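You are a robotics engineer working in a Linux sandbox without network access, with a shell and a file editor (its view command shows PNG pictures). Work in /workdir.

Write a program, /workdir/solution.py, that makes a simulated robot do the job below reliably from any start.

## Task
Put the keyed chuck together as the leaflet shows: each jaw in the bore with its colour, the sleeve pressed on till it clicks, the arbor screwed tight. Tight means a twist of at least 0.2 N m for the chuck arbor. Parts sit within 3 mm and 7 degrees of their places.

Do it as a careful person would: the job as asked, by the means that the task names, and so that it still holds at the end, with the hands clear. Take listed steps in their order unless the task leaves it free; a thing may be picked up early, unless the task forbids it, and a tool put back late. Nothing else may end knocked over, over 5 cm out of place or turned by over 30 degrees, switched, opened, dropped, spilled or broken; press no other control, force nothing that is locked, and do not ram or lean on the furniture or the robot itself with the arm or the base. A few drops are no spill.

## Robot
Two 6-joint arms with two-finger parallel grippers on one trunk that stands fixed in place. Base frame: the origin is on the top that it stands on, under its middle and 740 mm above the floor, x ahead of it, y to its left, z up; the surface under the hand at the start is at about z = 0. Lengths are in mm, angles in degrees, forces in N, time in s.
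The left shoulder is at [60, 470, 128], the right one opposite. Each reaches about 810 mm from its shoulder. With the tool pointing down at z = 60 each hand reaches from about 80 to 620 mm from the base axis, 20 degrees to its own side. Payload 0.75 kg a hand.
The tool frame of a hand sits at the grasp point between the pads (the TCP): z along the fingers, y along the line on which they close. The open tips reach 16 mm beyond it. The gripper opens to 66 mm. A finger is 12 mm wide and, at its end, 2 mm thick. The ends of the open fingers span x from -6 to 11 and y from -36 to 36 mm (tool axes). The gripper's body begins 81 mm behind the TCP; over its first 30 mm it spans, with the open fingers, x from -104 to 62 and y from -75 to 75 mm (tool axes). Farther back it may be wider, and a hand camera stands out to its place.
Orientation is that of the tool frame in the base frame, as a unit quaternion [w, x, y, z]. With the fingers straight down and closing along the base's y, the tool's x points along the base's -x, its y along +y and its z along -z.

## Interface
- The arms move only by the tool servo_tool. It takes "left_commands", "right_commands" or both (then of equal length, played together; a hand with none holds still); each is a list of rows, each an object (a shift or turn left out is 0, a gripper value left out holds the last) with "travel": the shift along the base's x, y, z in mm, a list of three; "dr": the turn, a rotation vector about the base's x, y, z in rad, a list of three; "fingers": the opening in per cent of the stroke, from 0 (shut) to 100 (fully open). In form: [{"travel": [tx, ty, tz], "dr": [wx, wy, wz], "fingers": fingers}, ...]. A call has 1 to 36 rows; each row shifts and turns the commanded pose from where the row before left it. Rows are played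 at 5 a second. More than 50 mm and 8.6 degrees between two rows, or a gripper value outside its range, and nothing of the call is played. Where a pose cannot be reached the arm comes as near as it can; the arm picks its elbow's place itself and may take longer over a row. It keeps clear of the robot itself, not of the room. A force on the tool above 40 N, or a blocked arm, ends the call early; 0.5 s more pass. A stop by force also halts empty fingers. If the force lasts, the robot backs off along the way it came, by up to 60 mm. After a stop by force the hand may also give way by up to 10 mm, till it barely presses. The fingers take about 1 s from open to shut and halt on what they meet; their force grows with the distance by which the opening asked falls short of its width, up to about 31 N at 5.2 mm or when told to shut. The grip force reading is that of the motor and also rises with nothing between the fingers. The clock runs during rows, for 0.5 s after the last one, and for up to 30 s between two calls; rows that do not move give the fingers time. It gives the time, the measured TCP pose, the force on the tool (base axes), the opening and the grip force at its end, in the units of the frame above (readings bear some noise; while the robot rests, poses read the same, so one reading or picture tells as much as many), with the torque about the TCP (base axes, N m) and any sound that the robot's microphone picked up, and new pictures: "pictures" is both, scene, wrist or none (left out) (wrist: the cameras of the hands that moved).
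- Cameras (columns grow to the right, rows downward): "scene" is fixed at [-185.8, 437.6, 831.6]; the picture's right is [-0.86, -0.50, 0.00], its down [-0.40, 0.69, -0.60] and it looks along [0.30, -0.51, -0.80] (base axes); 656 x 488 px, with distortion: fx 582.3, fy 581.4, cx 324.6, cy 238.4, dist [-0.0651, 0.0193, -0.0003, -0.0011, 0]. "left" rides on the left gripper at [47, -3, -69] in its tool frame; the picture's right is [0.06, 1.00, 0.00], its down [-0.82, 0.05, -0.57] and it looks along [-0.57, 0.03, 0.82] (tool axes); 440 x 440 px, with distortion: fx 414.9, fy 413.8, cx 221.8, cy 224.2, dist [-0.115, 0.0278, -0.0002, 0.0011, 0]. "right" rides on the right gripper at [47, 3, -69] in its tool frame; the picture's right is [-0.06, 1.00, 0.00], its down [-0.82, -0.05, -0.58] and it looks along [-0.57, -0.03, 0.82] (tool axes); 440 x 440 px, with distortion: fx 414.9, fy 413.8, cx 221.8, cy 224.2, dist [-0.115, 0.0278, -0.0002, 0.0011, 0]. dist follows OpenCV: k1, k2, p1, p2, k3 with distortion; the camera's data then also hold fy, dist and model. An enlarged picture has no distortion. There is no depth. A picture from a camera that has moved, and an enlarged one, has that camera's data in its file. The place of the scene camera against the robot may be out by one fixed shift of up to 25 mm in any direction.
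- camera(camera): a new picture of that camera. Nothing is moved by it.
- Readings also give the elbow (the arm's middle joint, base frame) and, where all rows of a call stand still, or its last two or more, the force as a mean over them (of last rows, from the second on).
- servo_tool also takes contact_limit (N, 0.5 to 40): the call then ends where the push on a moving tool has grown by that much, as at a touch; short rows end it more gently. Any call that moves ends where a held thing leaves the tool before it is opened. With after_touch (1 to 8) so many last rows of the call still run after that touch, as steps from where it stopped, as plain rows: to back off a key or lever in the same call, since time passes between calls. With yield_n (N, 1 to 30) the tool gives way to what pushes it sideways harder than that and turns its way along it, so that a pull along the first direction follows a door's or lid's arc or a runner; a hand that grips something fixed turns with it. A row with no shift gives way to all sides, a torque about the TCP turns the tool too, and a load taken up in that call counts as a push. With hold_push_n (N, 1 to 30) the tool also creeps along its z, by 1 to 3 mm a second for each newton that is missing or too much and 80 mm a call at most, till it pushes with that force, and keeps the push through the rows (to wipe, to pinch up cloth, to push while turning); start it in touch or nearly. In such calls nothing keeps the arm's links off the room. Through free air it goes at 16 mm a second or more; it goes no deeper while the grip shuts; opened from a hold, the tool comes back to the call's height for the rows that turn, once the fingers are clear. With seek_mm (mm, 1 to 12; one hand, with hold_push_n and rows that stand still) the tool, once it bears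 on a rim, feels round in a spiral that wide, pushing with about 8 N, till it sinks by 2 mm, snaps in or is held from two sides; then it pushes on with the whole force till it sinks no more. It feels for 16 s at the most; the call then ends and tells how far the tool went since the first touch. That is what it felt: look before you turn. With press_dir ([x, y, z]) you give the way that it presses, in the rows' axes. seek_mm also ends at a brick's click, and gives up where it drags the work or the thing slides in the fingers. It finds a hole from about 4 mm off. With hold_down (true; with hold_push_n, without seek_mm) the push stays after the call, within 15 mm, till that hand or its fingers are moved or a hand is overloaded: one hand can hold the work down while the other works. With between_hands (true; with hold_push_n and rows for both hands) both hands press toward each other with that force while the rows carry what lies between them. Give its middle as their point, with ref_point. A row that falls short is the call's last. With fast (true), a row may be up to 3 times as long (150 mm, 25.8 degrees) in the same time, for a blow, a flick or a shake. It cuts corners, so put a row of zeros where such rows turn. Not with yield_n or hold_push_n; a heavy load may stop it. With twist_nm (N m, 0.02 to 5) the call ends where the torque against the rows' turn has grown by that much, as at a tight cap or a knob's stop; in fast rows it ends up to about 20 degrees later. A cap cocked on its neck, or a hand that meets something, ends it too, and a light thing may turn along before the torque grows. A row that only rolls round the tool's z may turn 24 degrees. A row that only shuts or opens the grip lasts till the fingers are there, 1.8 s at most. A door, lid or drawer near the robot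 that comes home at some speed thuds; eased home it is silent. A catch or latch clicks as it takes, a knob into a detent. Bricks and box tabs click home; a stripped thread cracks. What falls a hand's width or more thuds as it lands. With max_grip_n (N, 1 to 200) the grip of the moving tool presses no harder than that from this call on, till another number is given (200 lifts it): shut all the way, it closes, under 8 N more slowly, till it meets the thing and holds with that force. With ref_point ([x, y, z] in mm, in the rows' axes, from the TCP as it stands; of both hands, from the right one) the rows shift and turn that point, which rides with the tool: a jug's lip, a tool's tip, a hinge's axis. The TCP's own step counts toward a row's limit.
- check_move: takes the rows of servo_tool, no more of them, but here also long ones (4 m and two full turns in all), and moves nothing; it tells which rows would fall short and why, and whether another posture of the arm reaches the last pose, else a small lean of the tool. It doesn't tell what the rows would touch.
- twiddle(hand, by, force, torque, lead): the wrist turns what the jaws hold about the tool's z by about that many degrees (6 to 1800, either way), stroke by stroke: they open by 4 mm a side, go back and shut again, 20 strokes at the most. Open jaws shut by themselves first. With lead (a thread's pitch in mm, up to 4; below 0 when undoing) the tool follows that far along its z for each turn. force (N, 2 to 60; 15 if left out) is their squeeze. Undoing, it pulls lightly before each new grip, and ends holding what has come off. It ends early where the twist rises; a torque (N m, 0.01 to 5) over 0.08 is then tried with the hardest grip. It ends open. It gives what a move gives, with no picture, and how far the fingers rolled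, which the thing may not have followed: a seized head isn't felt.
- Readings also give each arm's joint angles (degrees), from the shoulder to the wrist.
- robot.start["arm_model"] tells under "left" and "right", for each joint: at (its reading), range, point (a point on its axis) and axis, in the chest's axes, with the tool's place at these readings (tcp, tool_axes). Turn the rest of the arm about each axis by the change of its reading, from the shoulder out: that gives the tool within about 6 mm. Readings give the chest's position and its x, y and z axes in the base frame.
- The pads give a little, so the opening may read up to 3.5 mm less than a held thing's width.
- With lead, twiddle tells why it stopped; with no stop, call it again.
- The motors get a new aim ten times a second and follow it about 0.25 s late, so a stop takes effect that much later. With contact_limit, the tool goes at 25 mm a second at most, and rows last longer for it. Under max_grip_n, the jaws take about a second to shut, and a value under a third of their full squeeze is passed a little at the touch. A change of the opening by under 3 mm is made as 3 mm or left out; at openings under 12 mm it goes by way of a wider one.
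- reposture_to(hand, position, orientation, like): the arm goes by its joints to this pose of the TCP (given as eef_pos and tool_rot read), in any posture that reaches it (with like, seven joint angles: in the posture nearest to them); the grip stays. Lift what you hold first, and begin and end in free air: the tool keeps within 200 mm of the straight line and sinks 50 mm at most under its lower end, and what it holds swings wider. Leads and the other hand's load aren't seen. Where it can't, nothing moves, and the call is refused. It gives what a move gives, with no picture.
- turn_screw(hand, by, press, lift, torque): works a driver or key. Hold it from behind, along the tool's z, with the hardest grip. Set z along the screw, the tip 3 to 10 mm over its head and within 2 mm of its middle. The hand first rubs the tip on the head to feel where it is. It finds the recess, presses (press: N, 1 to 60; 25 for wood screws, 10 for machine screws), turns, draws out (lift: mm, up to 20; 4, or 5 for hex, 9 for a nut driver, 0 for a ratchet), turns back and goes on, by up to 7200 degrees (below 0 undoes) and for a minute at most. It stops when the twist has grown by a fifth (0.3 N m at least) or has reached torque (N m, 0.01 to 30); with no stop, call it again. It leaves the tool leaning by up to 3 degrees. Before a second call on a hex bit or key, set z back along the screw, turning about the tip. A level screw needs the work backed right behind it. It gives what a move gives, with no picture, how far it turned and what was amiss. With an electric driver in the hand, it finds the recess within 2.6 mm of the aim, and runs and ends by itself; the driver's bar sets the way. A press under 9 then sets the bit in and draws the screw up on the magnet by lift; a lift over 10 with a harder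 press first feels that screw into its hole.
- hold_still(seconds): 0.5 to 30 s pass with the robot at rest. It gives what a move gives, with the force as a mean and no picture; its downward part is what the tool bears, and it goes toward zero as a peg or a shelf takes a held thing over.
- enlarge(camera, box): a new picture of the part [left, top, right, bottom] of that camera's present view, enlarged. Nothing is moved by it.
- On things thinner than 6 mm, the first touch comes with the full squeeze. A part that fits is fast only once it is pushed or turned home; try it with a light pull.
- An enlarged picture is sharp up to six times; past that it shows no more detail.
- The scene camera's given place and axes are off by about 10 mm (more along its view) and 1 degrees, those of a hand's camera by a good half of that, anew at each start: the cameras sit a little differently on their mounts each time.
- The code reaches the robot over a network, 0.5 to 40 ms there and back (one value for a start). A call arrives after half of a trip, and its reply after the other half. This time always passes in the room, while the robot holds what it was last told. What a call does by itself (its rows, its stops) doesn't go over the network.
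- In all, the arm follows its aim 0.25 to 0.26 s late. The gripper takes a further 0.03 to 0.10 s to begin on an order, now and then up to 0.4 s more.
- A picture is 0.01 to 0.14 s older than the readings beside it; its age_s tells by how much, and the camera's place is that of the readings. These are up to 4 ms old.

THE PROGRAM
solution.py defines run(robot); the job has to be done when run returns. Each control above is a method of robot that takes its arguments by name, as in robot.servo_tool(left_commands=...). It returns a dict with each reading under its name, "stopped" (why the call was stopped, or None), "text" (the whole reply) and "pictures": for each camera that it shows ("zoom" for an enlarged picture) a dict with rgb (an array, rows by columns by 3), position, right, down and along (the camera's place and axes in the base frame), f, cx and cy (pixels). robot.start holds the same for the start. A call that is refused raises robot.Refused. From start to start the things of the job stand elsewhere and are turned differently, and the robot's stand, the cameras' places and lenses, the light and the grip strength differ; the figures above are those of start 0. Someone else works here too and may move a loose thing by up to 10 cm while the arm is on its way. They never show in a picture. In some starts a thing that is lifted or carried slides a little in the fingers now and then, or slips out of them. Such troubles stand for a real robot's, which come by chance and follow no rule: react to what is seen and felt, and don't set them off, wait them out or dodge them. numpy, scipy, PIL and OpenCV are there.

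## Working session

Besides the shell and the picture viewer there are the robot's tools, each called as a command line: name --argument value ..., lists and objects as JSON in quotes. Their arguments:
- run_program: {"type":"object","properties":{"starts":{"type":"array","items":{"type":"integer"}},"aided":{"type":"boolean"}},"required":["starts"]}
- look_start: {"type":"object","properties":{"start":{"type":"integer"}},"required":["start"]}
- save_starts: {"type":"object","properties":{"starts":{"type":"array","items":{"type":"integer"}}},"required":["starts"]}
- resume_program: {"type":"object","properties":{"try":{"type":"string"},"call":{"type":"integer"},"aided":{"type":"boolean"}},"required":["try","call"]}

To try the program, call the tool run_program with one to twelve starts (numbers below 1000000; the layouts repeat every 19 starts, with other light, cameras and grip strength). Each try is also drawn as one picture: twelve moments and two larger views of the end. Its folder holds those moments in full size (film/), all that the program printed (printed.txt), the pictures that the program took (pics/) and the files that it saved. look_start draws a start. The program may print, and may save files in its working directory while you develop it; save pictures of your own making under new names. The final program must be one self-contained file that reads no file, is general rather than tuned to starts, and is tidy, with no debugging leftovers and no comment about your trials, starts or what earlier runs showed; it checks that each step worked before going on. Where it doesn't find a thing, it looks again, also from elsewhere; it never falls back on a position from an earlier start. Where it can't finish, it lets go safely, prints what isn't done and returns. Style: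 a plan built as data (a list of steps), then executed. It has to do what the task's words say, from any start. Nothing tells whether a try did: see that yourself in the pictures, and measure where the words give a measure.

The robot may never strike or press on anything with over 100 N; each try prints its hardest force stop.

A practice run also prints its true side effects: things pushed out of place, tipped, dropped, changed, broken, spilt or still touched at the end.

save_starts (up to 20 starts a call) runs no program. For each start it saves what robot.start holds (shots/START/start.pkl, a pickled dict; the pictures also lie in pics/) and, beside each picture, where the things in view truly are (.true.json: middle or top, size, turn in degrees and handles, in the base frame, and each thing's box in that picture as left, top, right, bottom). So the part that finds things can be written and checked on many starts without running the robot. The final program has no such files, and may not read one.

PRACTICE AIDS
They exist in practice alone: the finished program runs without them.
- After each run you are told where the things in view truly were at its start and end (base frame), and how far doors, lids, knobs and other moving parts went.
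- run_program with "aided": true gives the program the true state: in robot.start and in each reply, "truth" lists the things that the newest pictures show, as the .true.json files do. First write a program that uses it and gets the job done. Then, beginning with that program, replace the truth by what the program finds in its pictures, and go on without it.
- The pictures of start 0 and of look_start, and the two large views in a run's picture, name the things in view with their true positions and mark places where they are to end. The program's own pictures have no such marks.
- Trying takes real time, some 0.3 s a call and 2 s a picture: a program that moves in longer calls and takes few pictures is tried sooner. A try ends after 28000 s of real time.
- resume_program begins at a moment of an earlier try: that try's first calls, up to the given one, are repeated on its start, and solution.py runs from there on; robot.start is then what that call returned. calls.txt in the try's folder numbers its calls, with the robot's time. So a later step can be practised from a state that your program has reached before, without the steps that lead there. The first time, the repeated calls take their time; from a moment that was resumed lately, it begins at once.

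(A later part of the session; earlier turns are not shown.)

```bash
cd /workdir; sed -n 1,380p src/h_job.py
```

```text
# ---------------------------------------------------------------- the job

TWIST = .26
SCAN = [(205, 95), (85, 95), (85, 0), (205, 0), (205, -95), (85, -95)]
CLOSE_SCAN = [(260, 120), (170, 130), (70, 120), (70, 40), (170, 50), (260, 40), (260, -40), (170, -50), (70, -40), (70, -120), (170, -130),
              (260, -120)]


class Job:
    def __init__(self, robot):
        self.hands = {name: Hand(robot, name) for name in SIDES}
        self.world, self.calibration, self.place, self.boards, self.overview, self.done = World(), None, None, {}, {}, set()

    # ------------------------------------------------------------ getting about

    def go(self, hand, pose, width=None):
        for other in self.hands.values():
            if other is not hand and other.side * other.pose[1, 3] < 370:
                self.park(other)
        hand.play(route(self.world, hand, pose, width))

    def park(self, hand):
        hand.play(route(self.world, hand, parking(hand)), pace=45)

    def look_at(self, hand, target, distance, tilt, unlike=(), skip=()):
        self.go(hand, viewpoint(self.world, hand, target, distance, tilt, unlike, skip), STROKE)
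        if hand.width < STROKE - 5:
            hand.spread(STROKE)
        return hand.look()

    # ------------------------------------------------------------ finding things

    def survey(self):
        """Finds the fingers, the body, the boards and the leaflet, and learns the arms' errors."""
        self.calibration, self.boards = Calibration({name: hand.model for name, hand in self.hands.items()}), {}
        for hand in self.hands.values():
            if self.overview:
                self.park(hand)
            else:
                hand.play(hand.straight(shift(220, hand.pose[1, 3], 280) @ DOWN, parking(hand), step=40), pace=45)
        for hand in self.hands.values():
            spots = ((110, 320), (195, 300), (195, 170), (100, 170), (190, 20))
            views = self.overview[hand.name] = self.sweep(hand, [(x, y * hand.side) for x, y in spots], 265)
            hand.eye, share = find_fingers([view.picture for view in views], hand.model.mount, hand.width)
            if share < .5:
                raise Trouble('the %s fingers were not made out' % hand.name)
            self.measure(4 * [hand], self.overviews(hand.name)[::-1])
            self.find_board(hand)
        self.measure(list(self.hands.values()))
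        self.find_leaflet()

    def sweep(self, hand, spots, height):
        """Pictures from above those of the spots that the hand can get to."""
        views = []
        for x, y in spots:
            poses = np.array([overhead(x + aside, y, height + rise, lean)
                              for rise in (0, 35) for aside in (0, -25, 25, -50, 50) for lean in (35, 26, 16)])
            free = (hand.margin(hand.joints(poses)) > 1) & (self.world.hand_room(poses, hand.width) > 20)
            with contextlib.suppress(Trouble):
                if free.any():
                    self.go(hand, poses[free.argmax()])
                    views.append(hand.look())
        return views

    def measure(self, hands, at_hand=()):
        """Learns the arms' errors from looks at the body by these hands in turn, all over again if the looks do not agree.

        The last of the hands finds the body first, if it can in the views that are at hand.
        """
        calibration, earlier = self.calibration, list(self.calibration.sightings)
        for strain in (4.5, 5.5, 6.5, 8):
            self.place = None
            if not any(self.see_body(view) is not None for view in at_hand):
                self.seek_body(hands[-1:])
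            self.find_leaflet()
            views, place, missed = [], self.place, 0
            for hand, tilt in zip(hands, (24, 36, 24, 36)):
                views.append(self.look_at(hand, apply(self.world.body, 55 * Z), 215, tilt, views, [BODY]))
                missed += self.see_body(views[-1]) is None
            if missed <= len(hands) / 4 and self.place == place and all(calibration.strain(hand.name) < strain for hand in hands):
                return
            calibration.sightings, at_hand = list(earlier), ()
            calibration.solve()
        raise Trouble('the chuck body does not keep still')

    def overviews(self, *names):
        return [self.hands[name].place_view(view) for name in names for view in self.overview[name]]

    def find_leaflet(self):
        """Finds the line of the leaflet's foot, and then its ends along that line."""
        views = [view for view in self.overviews(*self.overview) if view.pose[0, 3] > 150]
        pose = find_flat(views, LEAFLET, (200, 420, -220, 220), [], range(-130, -49, 2)).pose
        matches = [fit(views, LEAFLET, pose @ shift(x, 0, 0), ((1, 1, 3), 5), slop=(.7, 3)) for x in range(-150, 151, 10)]
        self.world.fixed['leaflet'] = LEAFLET, max(matches, key=lambda match: match.share * match.count ** .3).pose

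    def find_board(self, hand):
        """Finds the board on a hand's side, which serves as a further landmark."""
        shape, calibration = JAW_BOARD if hand.side > 0 else SLEEVE_BOARD, self.calibration
        board = find_flat(self.overviews(hand.name), shape, (0, 280, *sorted(hand.side * np.array([80, 360]))), [(BODY, self.world.body)])
        if board.share < .45:
            raise Trouble('the board on the %s was not found' % hand.name)
        place = calibration.new_place(board.pose)
        self.boards[hand.name + ' board'] = shape, place
        for view in self.overview[hand.name][:4]:
            hand.place_view(view)
            match = fit([view], shape, view.slide(shape, calibration.pose(place), 20, scales=np.arange(.96, 1.041, .01)), (1.5, 5))
            if match.share > .55:
                calibration.add(calibration.sighting(view, match, place))
        calibration.weed(place)
        self.update()

    def check_board(self, views, spot):
        """Takes note if the board on the side of a spot has been shifted; it then serves as a landmark no longer."""
        name = 'left board' if spot[1] > 0 else 'right board'
        shape, pose = self.world.fixed[name]
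        covers = self.world.things(shape)
        match = fit(views, shape, pose, ((.01, .01, 2), (6, 6, 1.5)), covers, guess=views[0].slide(shape, pose, 36, covers))
        if match.share < .4 and len(views) > 2:
            match = find_flat(views, shape, (-40, 320, spot[1] - 190, spot[1] + 190), covers)
        moved = shift(0, 0, pose[2, 3] - match.pose[2, 3]) @ match.pose
        if match.share > .55 and match.count > 60 and norm(apply(moved @ inv(pose), spot) - spot) > 3.5:
            self.boards.pop(name, None)
            self.world.fixed[name] = shape, moved

    def update(self):
        self.world.move_body(self.calibration.pose(self.place))
        self.world.fixed.update({name: (shape, self.calibration.pose(place)) for name, (shape, place) in self.boards.items()})

    def body_covers(self, view, pose):
        hand = view.hand
        return self.world.fitted(pose) + ([(hand.held.shape, view.grip @ hand.hold)] if hand.held else [])

    def see_body(self, view, search=True):
        """The body's pose as a view shows it, or None. What is seen also improves the arm's model."""
        world, calibration, covers, match = self.world, self.calibration, functools.partial(self.body_covers, view), None
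        if self.place is not None:
            guess = view.slide(BODY, world.body, 14 if search else 6, covers(world.body))
            match = fit([view], BODY, world.body, (1.5, 4) if search else (.5, 1.2), covers(guess), guess=guess)
        if search and (match is None or match.share < .55 or match.count < 60):
            match = max(filter(None, (match, find_body(view, covers))), key=quality, default=None)
        if match is None or match.share < (.45 if match.count > 60 else .6) or match.count < 35 or angle(match.pose[:3, 2], Z) > 12:
            return None
        if self.place is None or calibration.surprise(calibration.sighting(view, match, self.place)) > 5.5:
            if not search:
                return None
            self.place = calibration.new_place(match.pose)
        calibration.add(calibration.sighting(view, match, self.place))
        self.update()
        view.hand.place_view(view)
        return fit([view], BODY, world.body, (.15, (.7, .7, .4)), covers(world.body), (4, 3, 2), slop=(.01, .05)).pose

    def seek_body(self, hands):
        """Looks for the body over the middle of the table, best with an empty hand."""
        for hand in sorted(hands, key=lambda hand: (hand.held is not None, abs(hand.pose[1, 3]))):
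            for y in (0, 70, -70):
                if any(self.see_body(view) is not None for view in self.sweep(hand, [(170, y)], 250)):
                    return
        raise Trouble('the chuck body was not found')

    def sight_body(self, hand, goal):
        """Looks at the body with the hand turned as at a pose near it, from where it shows past the hand's load."""
        world, view, options = self.world, copy.copy(self.overview[hand.name][0]), []
        offsets = lattice(*[np.arange(-66, 67, 22)] * 2, (0, 20, 45, 70))
        poses = np.array([shift(offset) @ goal for offset in offsets])
        free = (world.load_room(hand, poses, hand.width) > 9) & (hand.margin(hand.joints(poses)) > 0)
        for distance, k in sorted(zip(norm(offsets[free], axis=1) / 40, np.flatnonzero(free))):
            if options and min(options)[0] < distance - 6:
                break
            view.grip, view.pose, view.covers = poses[k], poses[k] @ hand.eye, [(fingers_shape(hand.width), poses[k])]
            options.append((distance - min(len(view.outline(BODY, world.body, self.body_covers(view, world.body))) / 40, 6), k))
        if not options:
            raise Trouble('no place from which the %s hand can see the chuck' % hand.name)
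        self.go(hand, poses[min(options)[1]])
        view = hand.look()
        if hand.held:
            self.see_hold(hand, view)
        return self.see_body(view)

    def approach(self, hand, goal):
        """Makes sure of the body from near a pose given in its frame; tells whether it stands where it was thought to."""
        before = self.world.body
        if self.sight_body(hand, before @ goal) is None:
            self.seek_body(self.hands.values())
        return alike(self.world.body, before, 8, 4)

    def scan(self, hand, middle, parts, spots=SCAN):
        """Looks for parts on the stretch of the table about y = middle: quickly for those that show clearly, then thoroughly."""
        world, box = self.world, (-70, 340, middle - 205, middle + 205)
        views = self.sweep(hand, [(x, middle + hand.side * y) for x, y in spots], 170)
        if middle:
            self.check_board(views, np.array([140, middle, 0]))
        for known, floors, places, least in (([*world.fixed.values(), (BODY, world.body)], (0, 9), 4, .52), ([], FLOORS, 12, .33)):
            chart = Chart(views, box, 1.7, known)
            allowed = world.clearance(np.dstack([chart.grid, np.full(chart.grid.shape[:2], 25)]), JAW_BOARD, SLEEVE_BOARD, *world.parts) > 4
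            for part in parts:
                if part.pose is None:
                    for other in world.parts:
                        if other.pose is not None and (known or other.shape is part.shape):
                            chart.forget(apply(other.pose, other.shape.points))
                    merit, covers = functools.partial(world.merit, part), world.things()
                    matches = find_part(chart, part.shape, ways_to_lie(part.shape, rests(part.kind, floors), 15), covers, merit, places, 7, allowed)
                    matches += [fit(views, part.shape, pose, (3, 2), covers, (5, 3, 2)) for pose in world.holders(part)]
                    part.leads = [match.pose for match in sorted(matches, key=merit, reverse=True)[:3] if merit(match) > least]
                    part.pose = part.leads.pop(0) if part.leads else None

    def find_parts(self):
        for hand in self.hands.values():
            self.scan(hand, 245 * hand.side, [part for part in self.world.parts if part.side == hand.name])

    def nearer_hand(self, part, y):
        return self.hands[part.side if abs(y) < 110 else 'left' if y > 0 else 'right']

    def locate(self, part):
        """Makes sure of a part's pose; where it is not as expected, the table is searched."""
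        stretches = sorted((245, 0, -245), key=lambda y: abs(y - part.last_y))
        for middle in (None, *stretches):
            if middle is not None:
                self.scan(self.nearer_hand(part, middle), middle, [part], CLOSE_SCAN)
            while part.pose is not None:
                if self.examine(self.nearer_hand(part, part.middle()[1]), part):
                    part.last_y, part.leads = part.middle()[1], []
                    return
                part.pose = part.leads.pop(0) if part.leads else None
        part.on_body = part.seat = free_seats(self.world, part)[0] if part.seat is None else part.seat
        raise Trouble('the %s was not found on the table' % part.name)

    def examine(self, hand, part):
        """Takes two close looks at where a part is thought to be; tells whether it is there."""
        world, middle, views = self.world, part.middle(), []
        for tilt in (12, 36):
            views.append(self.look_at(hand, middle, 165, tilt, views, [part.shape]))
        self.check_board(views, middle)
        covers, merit = world.things(part), functools.partial(world.merit, part)
        chart = Chart(views, (middle[0] - 55, middle[0] + 55, middle[1] - 55, middle[1] + 55), 1)
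        near, floors = norm(chart.grid - middle[:2], axis=2) < 22, FLOORS[:2 + (norm((middle - world.body[:3, 3])[:2]) < 90)]
        matches = find_part(chart, part.shape, [[part.pose]], covers, merit, 1, 1, near)
        if part.kind == 'half' or max(map(merit, matches), default=0) < .6:
            matches += find_part(chart, part.shape, ways_to_lie(part.shape, rests(part.kind, floors), 12), covers, merit, 2, 10, near)
        if part.kind == 'half' and matches:
            likeliest = max(matches, key=merit).pose
            matches += [fit(views, HALF, likeliest @ turn(Z, yaw), (12, 5), covers, (4, 3, 2, 2)) for yaw in range(-24, 25, 8)]
        matches = [match for match in matches if merit(match) > .42]
        if matches:
            part.pose = world.grounded(part, max(matches, key=merit).pose)
        return bool(matches)

    # ------------------------------------------------------------ taking a part

    def pick(self, hand, part, grasp, grip):
        """Takes a part and lifts it."""
        hold = inv(grip) @ part.pose
        hand.spread(opening(grasp.width))
        self.go(hand, grip @ shift(0, 0, -30))
        view, covers = hand.look(), self.world.things(part)
        match = fit([view], part.shape, part.pose, (1.5, 1.5), covers, (6, 4, 3, 2), slop=(.01, .05),
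                    guess=view.slide(part.shape, part.pose, 16, covers))
        if quality(match) < .35 or gap(match.pose, part.pose)[0] > 8:
            raise Trouble('the %s is no longer where it was' % part.name)
        ray, rise = apply(match.pose, part.shape.middle) - view.pose[:3, 3], apply(match.pose, part.shape.middle)[2] - part.middle()[2]
        seen = shift(ray / ray[2] * (np.clip(rise, -1, 1) - rise)) @ match.pose
        grip = hand.reachable(seen @ inv(hold))
        hand.play(hand.straight(grip @ shift(0, 0, -14)), pace=12)
        hand.settle(grip @ shift(0, 0, -14), within=1.5)
        hand.play(hand.straight(grip), pace=6)
        if hand.settle(grip, within=1.1, weights=(1, 1, 1)) < 4:
            hand.squeeze(part.force)
        if not (hand.gripping and grasp.width - 5 < hand.width < grasp.width + 2):
            hand.spread(opening(grasp.width))
            self.withdraw(hand)
            raise Trouble('the fingers did not close properly on the %s' % part.name)
        hold = inv(hand.pose) @ seen
        hand.take(part, grasp, shift(0, apply(inv(grip) @ seen, grasp.site)[1] - apply(hold, grasp.site)[1], 0) @ hold)
        rise = part.pose[:3, 2] * 34 if part.kind in ('jaw', 'arbor') and part.pose[2, 2] > .9 else 22 * Z
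        fitted, part.pose, part.on_body = part.on_body is not None, None, None
        if fitted:
            self.draw_back(hand)
        else:
            part.seat = None
            hand.play(hand.straight(hand.reachable(shift(rise) @ hand.pose)), pace=8)
        self.see_hold(hand, hand.look())

    def see_hold(self, hand, view):
        """Finds how the part lies between the fingers; one that has shifted there gets a new first hold."""
        part, view = hand.held, copy.copy(view)
        if hand.lost_hold():
            raise Trouble('the %s slipped out of the fingers' % part.name)
        view.covers = [*view.covers, (BODY, self.world.body), *self.world.fitted(self.world.body)]
        hold, found = fit_hold(view, part.shape, hand.first_hold, hand.hold), find_hold(view, part.shape, hand.hold, hand.grasp.site)
        clarity, rival = evidence(view, part.shape, hold), evidence(view, part.shape, found)
        if rival > max(1.15 * clarity + (1.5 if clarity < .75 * hand.clarity else 6), 9):
            hand.first_hold, hold, clarity = found, found, rival
        if clarity > 4:
            hand.hold, hand.clarity = hold, clarity

    # ------------------------------------------------------------ bringing it to the chuck

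    def present(self, hand, part):
        """Chooses a seat for the held part and brings the part before it; returns the part's spin."""
        world = self.world
        for _ in range(4):
            cost, [(seat, spin)] = seat_costs(world, hand, part, [hand.grasp._replace(pose=inv(hand.hold))], -1.4)
            if cost[0] >= NEVER / 9:
                raise Trouble('the %s cannot be fitted as it is held' % part.name)
            if self.approach(hand, seat @ part.way[0] @ spin @ inv(hand.hold)):
                break
        else:
            raise Trouble('the chuck body does not keep still')
        part.seat = seat
        self.go(hand, world.body @ seat @ part.way[0] @ spin @ inv(hand.hold))
        return spin

    def aim(self, hand, body, pose, within):
        """Brings the held part to a pose in the body's frame and looks; returns the body's pose as it shows from there."""
        goal = hand.reachable(body @ pose @ inv(hand.hold))
        if gap(goal, hand.pose)[0] > 4:
            hand.play(hand.straight(goal), pace=8)
        hand.settle(goal, hand.hold[:3, 3], within)
        view = hand.look()
        self.see_hold(hand, view)
        seen = self.see_body(view, search=False)
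        return body if seen is None else seen

    def slide_in(self, hand, near, home, force, short=2):
        """Moves the held part along a line in short steps, pushing where it is held up; tells whether it got through."""
        point, length = hand.hold[:3, 3], gap(near, home)[0]
        way = unit(apply(home, point) - apply(near, point))
        for gone in np.r_[np.arange(7, length - 2, 7), length]:
            goal = blend(near, home, gone / length)
            for push in (0, force / 2, force):
                hand.play(hand.straight(goal, step=3), pace=3, touching=True, push=(push * way, point))
                if hand.miss(goal, point) @ way < 2:
                    break
            else:
                break
        through = hand.miss(home, point) @ way < short
        hand.relax()
        return through

    def lower(self, hand, part):
        """Brings the held part onto its seat. If it shifts in the fingers on the way, it is drawn back and presented anew."""
        planned = None
        for attempt, nudge in enumerate([*3 * [(0, 0)], (1, 0), (-.5, .9), (-.5, -.9), (-1.4, 0), (.7, -1.2), (.7, 1.2)]):
            if planned is None or not alike(hand.hold, planned, 5, 7):
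                self.draw_back(hand)
                spin, planned = self.present(hand, part), hand.hold
                far, near, home = (part.seat @ offset @ spin for offset in part.way)
                if part.kind == 'half' and any(half.on_body is not None for half in self.world.halves()):
                    if overhang(inv(planned)) > 10.5:
                        raise Trouble('the fingers would push the other nut half off the collar')
                    home = home @ shift(max(overhang(inv(planned)) / 2 - 3, 0), 0, 0)
                body = self.aim(hand, self.world.body, far, 2)
            if alike(hand.hold, planned, 5, 7):
                body = self.aim(hand, body, near, 1.5)
            if alike(hand.hold, planned, 5, 7):
                start, goal = (hand.reachable(shift(*nudge, 0) @ body @ pose @ inv(hand.hold)) for pose in (near, home))
                hand.settle(start, hand.hold[:3, 3], part.play, weights=(1, 1, .3))
                through = self.slide_in(hand, start, goal, part.push, part.short + (part.kind == 'ring') * attempt / 3)
                if through and part.kind in ('half', 'sleeve'):
                    hand.settle(goal, apply(hand.hold, 2 * part.shape.middle * Z), .8, weights=(1, 1, .3))
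                self.see_hold(hand, hand.look())
                off = inv(body @ home) @ hand.pose @ hand.hold
                if through and norm(off[:2, 3]) < 4.5 and off[2, 3] < part.short + 3 and angle(off[:3, 2], Z) < 9:
                    return
        raise Trouble('the %s does not go into its place' % part.name)

    def draw_back(self, hand):
        """Draws the held part clear of its seat, the way it came; one that sticks is let go where it is."""
        part = hand.held
        for offset in part.way[1::-1] if part.seat is not None else ():
            seat, here = self.world.body @ part.seat, (hand.pose @ hand.hold)[:3, 3]
            goal = hand.reachable(shift((seat @ offset)[:3, 3] - here) @ hand.pose)
            if norm(offset[:3, 3]) > norm(here - seat[:3, 3]) + 1 and not self.slide_in(hand, hand.pose, goal, 14, 8):
                part.on_body, part.fast = inv(self.world.body) @ hand.pose @ hand.hold, True
                self.let_go(hand)
                raise Trouble('the %s sticks in the chuck' % part.name)
        part.seat = None

    def let_go(self, hand):
```

```bash
cd /workdir; sed -n 380,730p src/h_job.py
```

```text
    def let_go(self, hand):
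        part, pose = hand.held, hand.pose @ hand.hold
        hand.spread(min(hand.grasp.width + (4.5 if part.kind == 'jaw' else 7), STROKE))
        hand.held, part.pose = None, pose
        self.withdraw(hand)

    def withdraw(self, hand):
        """Draws the fingers back along themselves, as far as the arm reaches."""
        path = [np.clip(q, JOINT_LOW - 1, JOINT_HIGH + 1) for q in hand.straight(hand.pose @ shift(0, 0, -30))]
        hand.play([hand.q, *(q for q in path if hand.margin(q) > -1.5)], pace=10)

    def set_down(self, hand, wished=()):
        """Lays the held part down; if it shifts in the fingers on the way, its place is chosen anew."""
        part = hand.held
        for _ in range(3):
            grip, planned = laying_grip(self.world, hand, wished), hand.hold
            rest = grip @ planned
            lift = shift(0, 0, 30 if part.kind in ('jaw', 'arbor') and rest[2, 2] > .9 else 14)
            self.go(hand, hand.reachable(lift @ grip))
            self.see_hold(hand, hand.look())
            if alike(hand.hold, planned, 4, 5):
                grip = hand.reachable(rest @ inv(hand.hold))
                break
        hand.settle(hand.reachable(lift @ grip), hand.hold[:3, 3], 1.2)
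        self.slide_in(hand, hand.pose, shift(0, 0, -1) @ grip, 3)
        self.let_go(hand)
        part.pose = rest

    def fetch(self, part):
        """Takes a loose part so that it can be fitted, by way of other resting places if need be; returns the hand."""
        for _ in range(5):
            self.locate(part)
            move = allowed_move(best_move, self.world, self.hands, part)
            self.pick(move.hand, part, move.grasp, move.grip)
            if move.rests is None:
                return move.hand
            self.set_down(move.hand, move.rests)
        raise Trouble('the %s does not come to lie so that it can be fitted' % part.name)

    def reject(self, part, fault):
        """Takes a badly fitted part off the chuck again."""
        self.done.discard(part.name)
        for hand in self.hands.values():
            hand.heard = ''
        move = allowed_move(easiest_move, self.world, self.hands, part)
        self.pick(move.hand, part, move.grasp, move.grip)
        raise Trouble('the %s %s' % (part.name, fault))

    def install(self, name):
        """Brings a part onto its seat and makes sure of it there."""
        world, part = self.world, self.world.part(name)
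        if part.on_body is None:
            if part.kind == 'half' and all(half.on_body is None for half in world.halves()):
                choose_nut_seats(world, self.hands)
            hand = self.fetch(part)
            self.lower(hand, part)
            part.on_body = part.seat
            self.let_go(hand)
        if not self.seated(part):
            self.reject(part, 'does not sit in its place')

    # ------------------------------------------------------------ work at the chuck

    def hand_at_chuck(self):
        return min(self.hands.values(), key=lambda hand: norm(hand.pose[:3, 3] - self.world.body[:3, 3]))

    def inspect(self, *parts, close_up=0):
        """Finds how parts sit on the chuck; a part that is not there has to be fetched anew.

        It returns enlarged views of what lies within `close_up` mm of their middle.
        """
        world, hand, views, close_ups = self.world, self.hand_at_chuck(), [], []
        world.move_body(world.body)
        target = np.mean([part.middle() for part in parts], 0)
        target[2] = apply(parts[0].pose, parts[0].shape.points)[:, 2].max() - 25 * (parts[0].kind == 'arbor')
        for tilt in (24, 40):
            views.append(self.look_at(hand, target, 155, tilt, views, [part.shape for part in parts]))
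            if self.see_body(views[-1]) is None and len(views) == 1:
                self.seek_body(self.hands.values())
                raise Trouble('the chuck body was not where it had been')
            if close_up:
                close_ups.append(hand.enlarge(views[-1], target, close_up))
        views = [hand.place_view(view) for view in views]
        for part in parts:
            guesses = [part.pose] + [world.body @ part.seat @ offset for offset in STRAYS[part.kind]]
            matches = [fit(views, part.shape, guess, (4, 2.5), world.things(part), (6, 4, 3, 2)) for guess in guesses]
            match = max(matches, key=lambda match: quality(match) - (part.kind == 'half') * gap(match.pose, part.pose)[1] / 250)
            part.pose, part.on_body = match.pose, inv(world.body) @ match.pose
            if quality(match) < .3:
                part.pose, part.on_body, part.seat, part.last_y = None, None, None, world.body[1, 3]
                self.done.discard(part.name)
                raise Trouble('the %s is not on the chuck' % part.name)
        return [hand.place_view(view) for view in close_ups]

    def seated(self, part):
        """Whether a part sits well enough for the next step; a jaw or the ring that hangs is pressed down."""
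        distance, degrees = {'jaw': (2.5, 7), 'half': (9, 20), 'sleeve': (11, 6), 'ring': (1.8, 5), 'arbor': (10, 7)}[part.kind]
        for pressed in range(3):
            self.inspect(part)
            if part.astray()[0] < distance + .7 * pressed and part.astray()[1] < degrees:
                if part.kind in ('jaw', 'ring'):
                    part.on_body = part.seat
                return True
            if pressed == 2 or part.kind not in ('jaw', 'ring') or part.astray()[1] > 12 or norm((inv(part.seat) @ part.on_body)[:2, 3]) > 3:
                break
            self.press(part, 2 if part.kind == 'jaw' else 22, 8)
        return False

    def come_to(self, hand, pose, width):
        """Brings the empty fingers to a pose in the body's frame; returns the body's pose as it shows from there."""
        for _ in range(3):
            before = self.world.body
            self.go(hand, before @ pose @ shift(0, 0, -25), width)
            hand.spread(width)
            body = self.see_body(hand.look())
            if body is None and not self.approach(hand, pose @ shift(0, 0, -25)):
                continue
            if alike(self.world.body, before, 5, 4):
                if body is None:
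                    body = self.world.body
                    self.go(hand, body @ pose @ shift(0, 0, -25))
                hand.play(hand.straight(body @ pose), pace=6)
                hand.settle(body @ pose, within=1, weights=(1, 1, .7))
                return body
        raise Trouble('the chuck body does not keep still')

    def press(self, part, width, force):
        """Pushes on the top of a part on the chuck with both fingertips, ever harder, till it snaps or the force is reached."""
        world, hand = self.world, self.hand_at_chuck()
        top = part.seat @ shift(0, 0, apply(inv(part.seat) @ part.on_body, part.shape.points)[:, 2].max() + 6)
        poses = np.array([top @ turn(Z, spin) @ turn(Y, lean) @ DOWN @ shift(np.clip(-lean / 3, -5, 5), 0, -TIP)
                          for spin, lean in lattice(range(0, 360, 15), range(-40, 41, 5))])
        cost = 3 * (1 + poses[:, 2, 2]) + np.abs(hand.joints(world.body @ poses) - hand.q).max(1) / 90
        for trial in (shift(-10 * top[:3, 2]) @ poses, poses @ shift(0, 0, -25)):
            cost += pose_costs(world, hand, world.body @ trial, (width,), part, need=-1)
        if cost.min() >= NEVER / 9:
            raise Trouble('the %s cannot be pressed' % part.name)
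        body = self.come_to(hand, poses[cost.argmin()], width)
        pose, way, hand.heard = body @ poses[cost.argmin()], -(body @ top)[:3, 2], ''
        for push in np.r_[4, 4, 4, 4, np.arange(8, force + 1, 4)]:
            goal = shift(way * (-hand.miss(pose, TIP * Z) @ way)) @ pose
            if not hand.play([hand.joints(goal)], touching=True, push=(push * way, TIP * Z)) or 'snap' in hand.heard:
                break
        hand.relax()
        hand.play(hand.straight(pose), pace=6)
        return 'snap' in hand.heard

    def read_nut(self):
        """How the halves lie on the collar: the turn of their split, their gape across it and their slip along it."""
        world, halves = self.world, self.world.halves()
        close_ups = self.inspect(*halves, close_up=31)
        for half in halves:
            if angle(half.on_body[:3, 2], Z) > 8 or half.on_body[2, 3] > COLLAR + 3:
                self.reject(half, 'does not lie on the collar')
        apart, ring = (halves[0].on_body - halves[1].on_body)[:3, 3], halves[0].seat.copy()
        ring[:2, 3] = np.mean([half.on_body[:2, 3] for half in halves], 0)
        if apart @ ring[:3, 0] > .5:
            ring = ring @ turn(Z, np.mean([heading((inv(half.seat) @ half.on_body)[:3, 0]) for half in halves]))
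        else:
            ring = ring @ turn(Z, split_turn(close_ups, world.body @ ring, world.things(*halves)))
        gape, slip, _ = apart @ ring[:3, :3]
        return wrap(heading(ring[:3, 0]), 180), max(gape, 0), slip

    def close_nut(self):
        """Brings the halves together round the jaws and turns their split to where the leaflet shows it."""
        halves = self.world.halves()
        if self.world.part('sleeve').on_body is not None:
            return
        for leeway in np.arange(8) / 4:
            yaw, gape, slip = self.read_nut()
            if abs(slip) > 4.2 and gape < 1:
                self.reject(halves[1], 'has slid past the other half')
            finished = abs(yaw) < 3.2 + leeway and np.hypot(gape, slip) < 1.2 + leeway
            if not finished:
                sweep = -yaw * (abs(yaw) >= 3.2 + leeway and abs(slip) < 1.7 + leeway)
                yaw += self.grip_nut(yaw, sweep, heading((gape + 1, slip)))
            for half in halves:
                half.seats = nut_seats(yaw)
                half.on_body = half.seat = min(half.seats, key=lambda seat: gap(seat, half.on_body)[1])
            if finished:
                return
        raise Trouble('the nut does not close')

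    def grip_nut(self, yaw, sweep, offset):
        """Turns the nut by up to `sweep` and returns that turn, or just closes the fingers to its width, aslant by `offset`.

        Under a firm grip the halves slide past each other, unless it is nearly square to their split.
        """
        def bias(azimuths):
            slant = wrap(azimuths - 90, 180)
            if sweep:
                return np.abs(slant) / 12 + 9 * (np.abs(slant) > 11) + NEVER * (np.abs(slant) > 21)
            return ((slant - np.clip(.8 * offset, -35, 35)) / 12) ** 2

        world, centre = self.world, shift(0, 0, COLLAR + 6) @ turn(Z, yaw)
        sweeps = [(sweep, 0), (sweep / 2, 6), (sweep / 4, 12)]
        hand, grips = best_orbit(world, self.hands, world.body @ centre, 12.5, (STROKE, 52), world.halves(), sweeps, bias)
        body = self.come_to(hand, centre @ grips[0], STROKE)
        if sweep:
            hand.squeeze(10)
            hand.play([hand.joints(body @ centre @ grip) for grip in grips[1:]], pace=20, touching=True, twist_nm=.4)
            hand.relax()
        else:
            hand.spread(48.4)
        hand.spread(62)
        self.withdraw(hand)
        return heading((grips[-1] @ inv(grips[0]))[:3, 0])

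    def click_sleeve(self):
        """Presses the sleeve on till it clicks."""
        sleeve = self.world.part('sleeve')
        clicked = any('snap' in hand.heard for hand in self.hands.values())
        for _ in range(3):
            clicked = clicked or self.press(sleeve, 38, 32)
            self.inspect(sleeve)
            if clicked or sleeve.astray()[1] > 5:
                break
        if sleeve.astray()[0] > (3.5 if clicked or sleeve.fast else 1):
            self.reject(sleeve, 'does not go home')
        if not clicked:
            print('the sleeve was pressed fully down, but no click was heard')
        sleeve.on_body = sleeve.seat

    def screw(self, turns):
        """Turns the arbor in, stroke by stroke, by so many turns or till it has resisted twice; tells whether it has.

        Once it has resisted the strokes are short, since fingers that slip on it drag the stand along.
        """
        world, arbor, stops = self.world, self.world.part('arbor'), []
        height = arbor.on_body[2, 3]
        hand, grips = best_orbit(world, self.hands, world.body @ shift(0, 0, height + 25), 9, (38, 26), [arbor],
                                 [(-sweep, 600 / sweep) for sweep in range(40, 171, 10)])
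        axis = self.come_to(hand, shift(0, 0, height + 25) @ grips[0], 38)
        while turns > 0 and sum(stops[-4:]) < 2:
            if len(stops) % 5 == 4 or any(stops[-3:]):
                match = fit([hand.look()], ARBOR, axis @ shift(0, 0, height), (.3, (2, 2, .7)), world.things(arbor), slop=(.01, .05))
                if quality(match) > .3:
                    axis = shift(*(match.pose - axis)[:2, 3], 0) @ axis
            resisted, gone = self.stroke(hand, axis @ shift(0, 0, height + 25) @ grips[:5 if any(stops[-3:]) else None])
            stops.append(resisted)
            turns, height = turns - max(gone, .05), max(height - PITCH * gone, arbor.seat[2, 3])
            arbor.on_body = shift(0, 0, height)
        world.move_body(world.body)
        self.withdraw(hand)
        return sum(stops[-4:]) == 2

    def stroke(self, hand, poses):
        """Grips the arbor, turns it along the poses and goes back open; returns whether it resisted, and the turns made."""
        path, head = [hand.joints(pose) for pose in poses], 9 * Z
        if hand.settle(poses[0], head, 1.6, weights=(1, 1, .8)) > 5:
            raise Trouble('the open fingers are held up at the arbor')
        hand.squeeze(200)
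        if not 22 < hand.width < 28:
            raise Trouble('the fingers did not close properly on the arbor')
        whole = hand.play(path[1:], pace=42, touching=True, push=(-3 * Z, head), twist_nm=TWIST)
        resisted = 'torque' in (hand.reply['stopped'] or '')
        if whole and norm(hand.miss(poses[-1], head)[:2]) > 5.5:
            raise Trouble('the arbor has shifted')
        reached = int(np.argmin([gap(pose, hand.pose)[1] for pose in poses]))
        hand.spread(38)
        hand.play(path[:max(reached, 1)][::-1], pace=42)
        return resisted, gap(poses[0], poses[reached])[1] / 360

    def tighten_arbor(self):
        """Screws the arbor down till it resists, or till the fingers have slipped on it at their hardest grip."""
        arbor, tight = self.world.part('arbor'), False
        for _ in range(6):
            self.inspect(arbor)
            if arbor.astray()[1] > 7:
                self.reject(arbor, 'stands askew')
            thread = max(arbor.on_body[2, 3] - arbor.seat[2, 3], 0)
            if thread < 1.5 and tight:
                return
            tight = self.screw(thread / PITCH + 1.3) or thread < 1.5
        raise Trouble('the arbor does not screw in')

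    # ------------------------------------------------------------ after trouble

    def recover(self, lay_down):
        """Leaves both hands empty and free; what they held is laid down by `lay_down`."""
        for hand in self.hands.values():
            hand.balks.append(hand.q)
            hand.relax()
            part = hand.held
            if part and hand.lost_hold():
                hand.held, part.on_body, part.last_y = None, part.seat, hand.pose[1, 3]
            if hand.held:
                lay_down(self, hand)
            elif hand.gripping:
                hand.spread(min(hand.width + 12, STROKE))

    def put_back(self, hand):
        self.draw_back(hand)
        self.set_down(hand)

    def unload(self, hand):
        """Lowers the held part where it is, as far as there is room, and lets it go."""
        part, poses = hand.held, np.array([shift(0, 0, -drop) @ hand.pose for drop in range(0, 400, 3)])
        free = (self.world.load_room(hand, poses, hand.width) > 1) & (hand.margin(hand.joints(poses)) > -1)
        hand.play([hand.q, *(hand.joints(pose) for pose in poses[1:free.argmin()])], pace=10, touching=True)
        self.let_go(hand)
        part.pose, part.on_body, part.last_y = None, part.seat, hand.pose[1, 3]


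# ---------------------------------------------------------------- the plan

Step = collections.namedtuple('Step', 'name action arguments relies_on', defaults=[(), None])

PLAN = [
    Step('survey of the table', Job.survey),
    Step('search for the parts', Job.find_parts),
    *(Step(name, Job.install, [name]) for name in ('red jaw', 'yellow jaw', 'blue jaw', 'first nut half', 'second nut half')),
    Step('closing of the nut', Job.close_nut),
    Step('sleeve', Job.install, ['sleeve'], 'closing of the nut'),
    Step('click of the sleeve', Job.click_sleeve, (), 'closing of the nut'),
    Step('back ring', Job.install, ['back ring']),
    Step('arbor', Job.install, ['arbor']),
    Step('tightening of the arbor', Job.tighten_arbor),
]
TRIES = 7


def execute(job, mishaps):
    """Works off the plan; after a mishap, it goes on with the first step that is not, or no longer, done."""
    setbacks = collections.Counter()
    while len(job.done) < len(PLAN) and max(setbacks.values(), default=0) < TRIES:
        step = next(step for step in PLAN if step.name not in job.done)
        try:
            step.action(job, *step.arguments)
            job.done.add(step.name)
        except mishaps as mishap:
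            print('%s: %s' % (step.name, mishap))
            setbacks[step.name] += 1
            job.done.discard(step.relies_on)
            for lay_down in (Job.put_back, Job.put_back, Job.put_back, Job.unload):
                with contextlib.suppress(*mishaps):
                    job.recover(lay_down)
                    break


def run(robot):
    job, mishaps = Job(robot), (Trouble, robot.Refused, ValueError, LookupError, TypeError)
    execute(job, mishaps)
    for hand in job.hands.values():
        with contextlib.suppress(*mishaps):
            job.park(hand)
    missing = [step.name for step in PLAN if step.name not in job.done]
    print('not done: ' + ', '.join(missing) if missing else 'the chuck is assembled')
```

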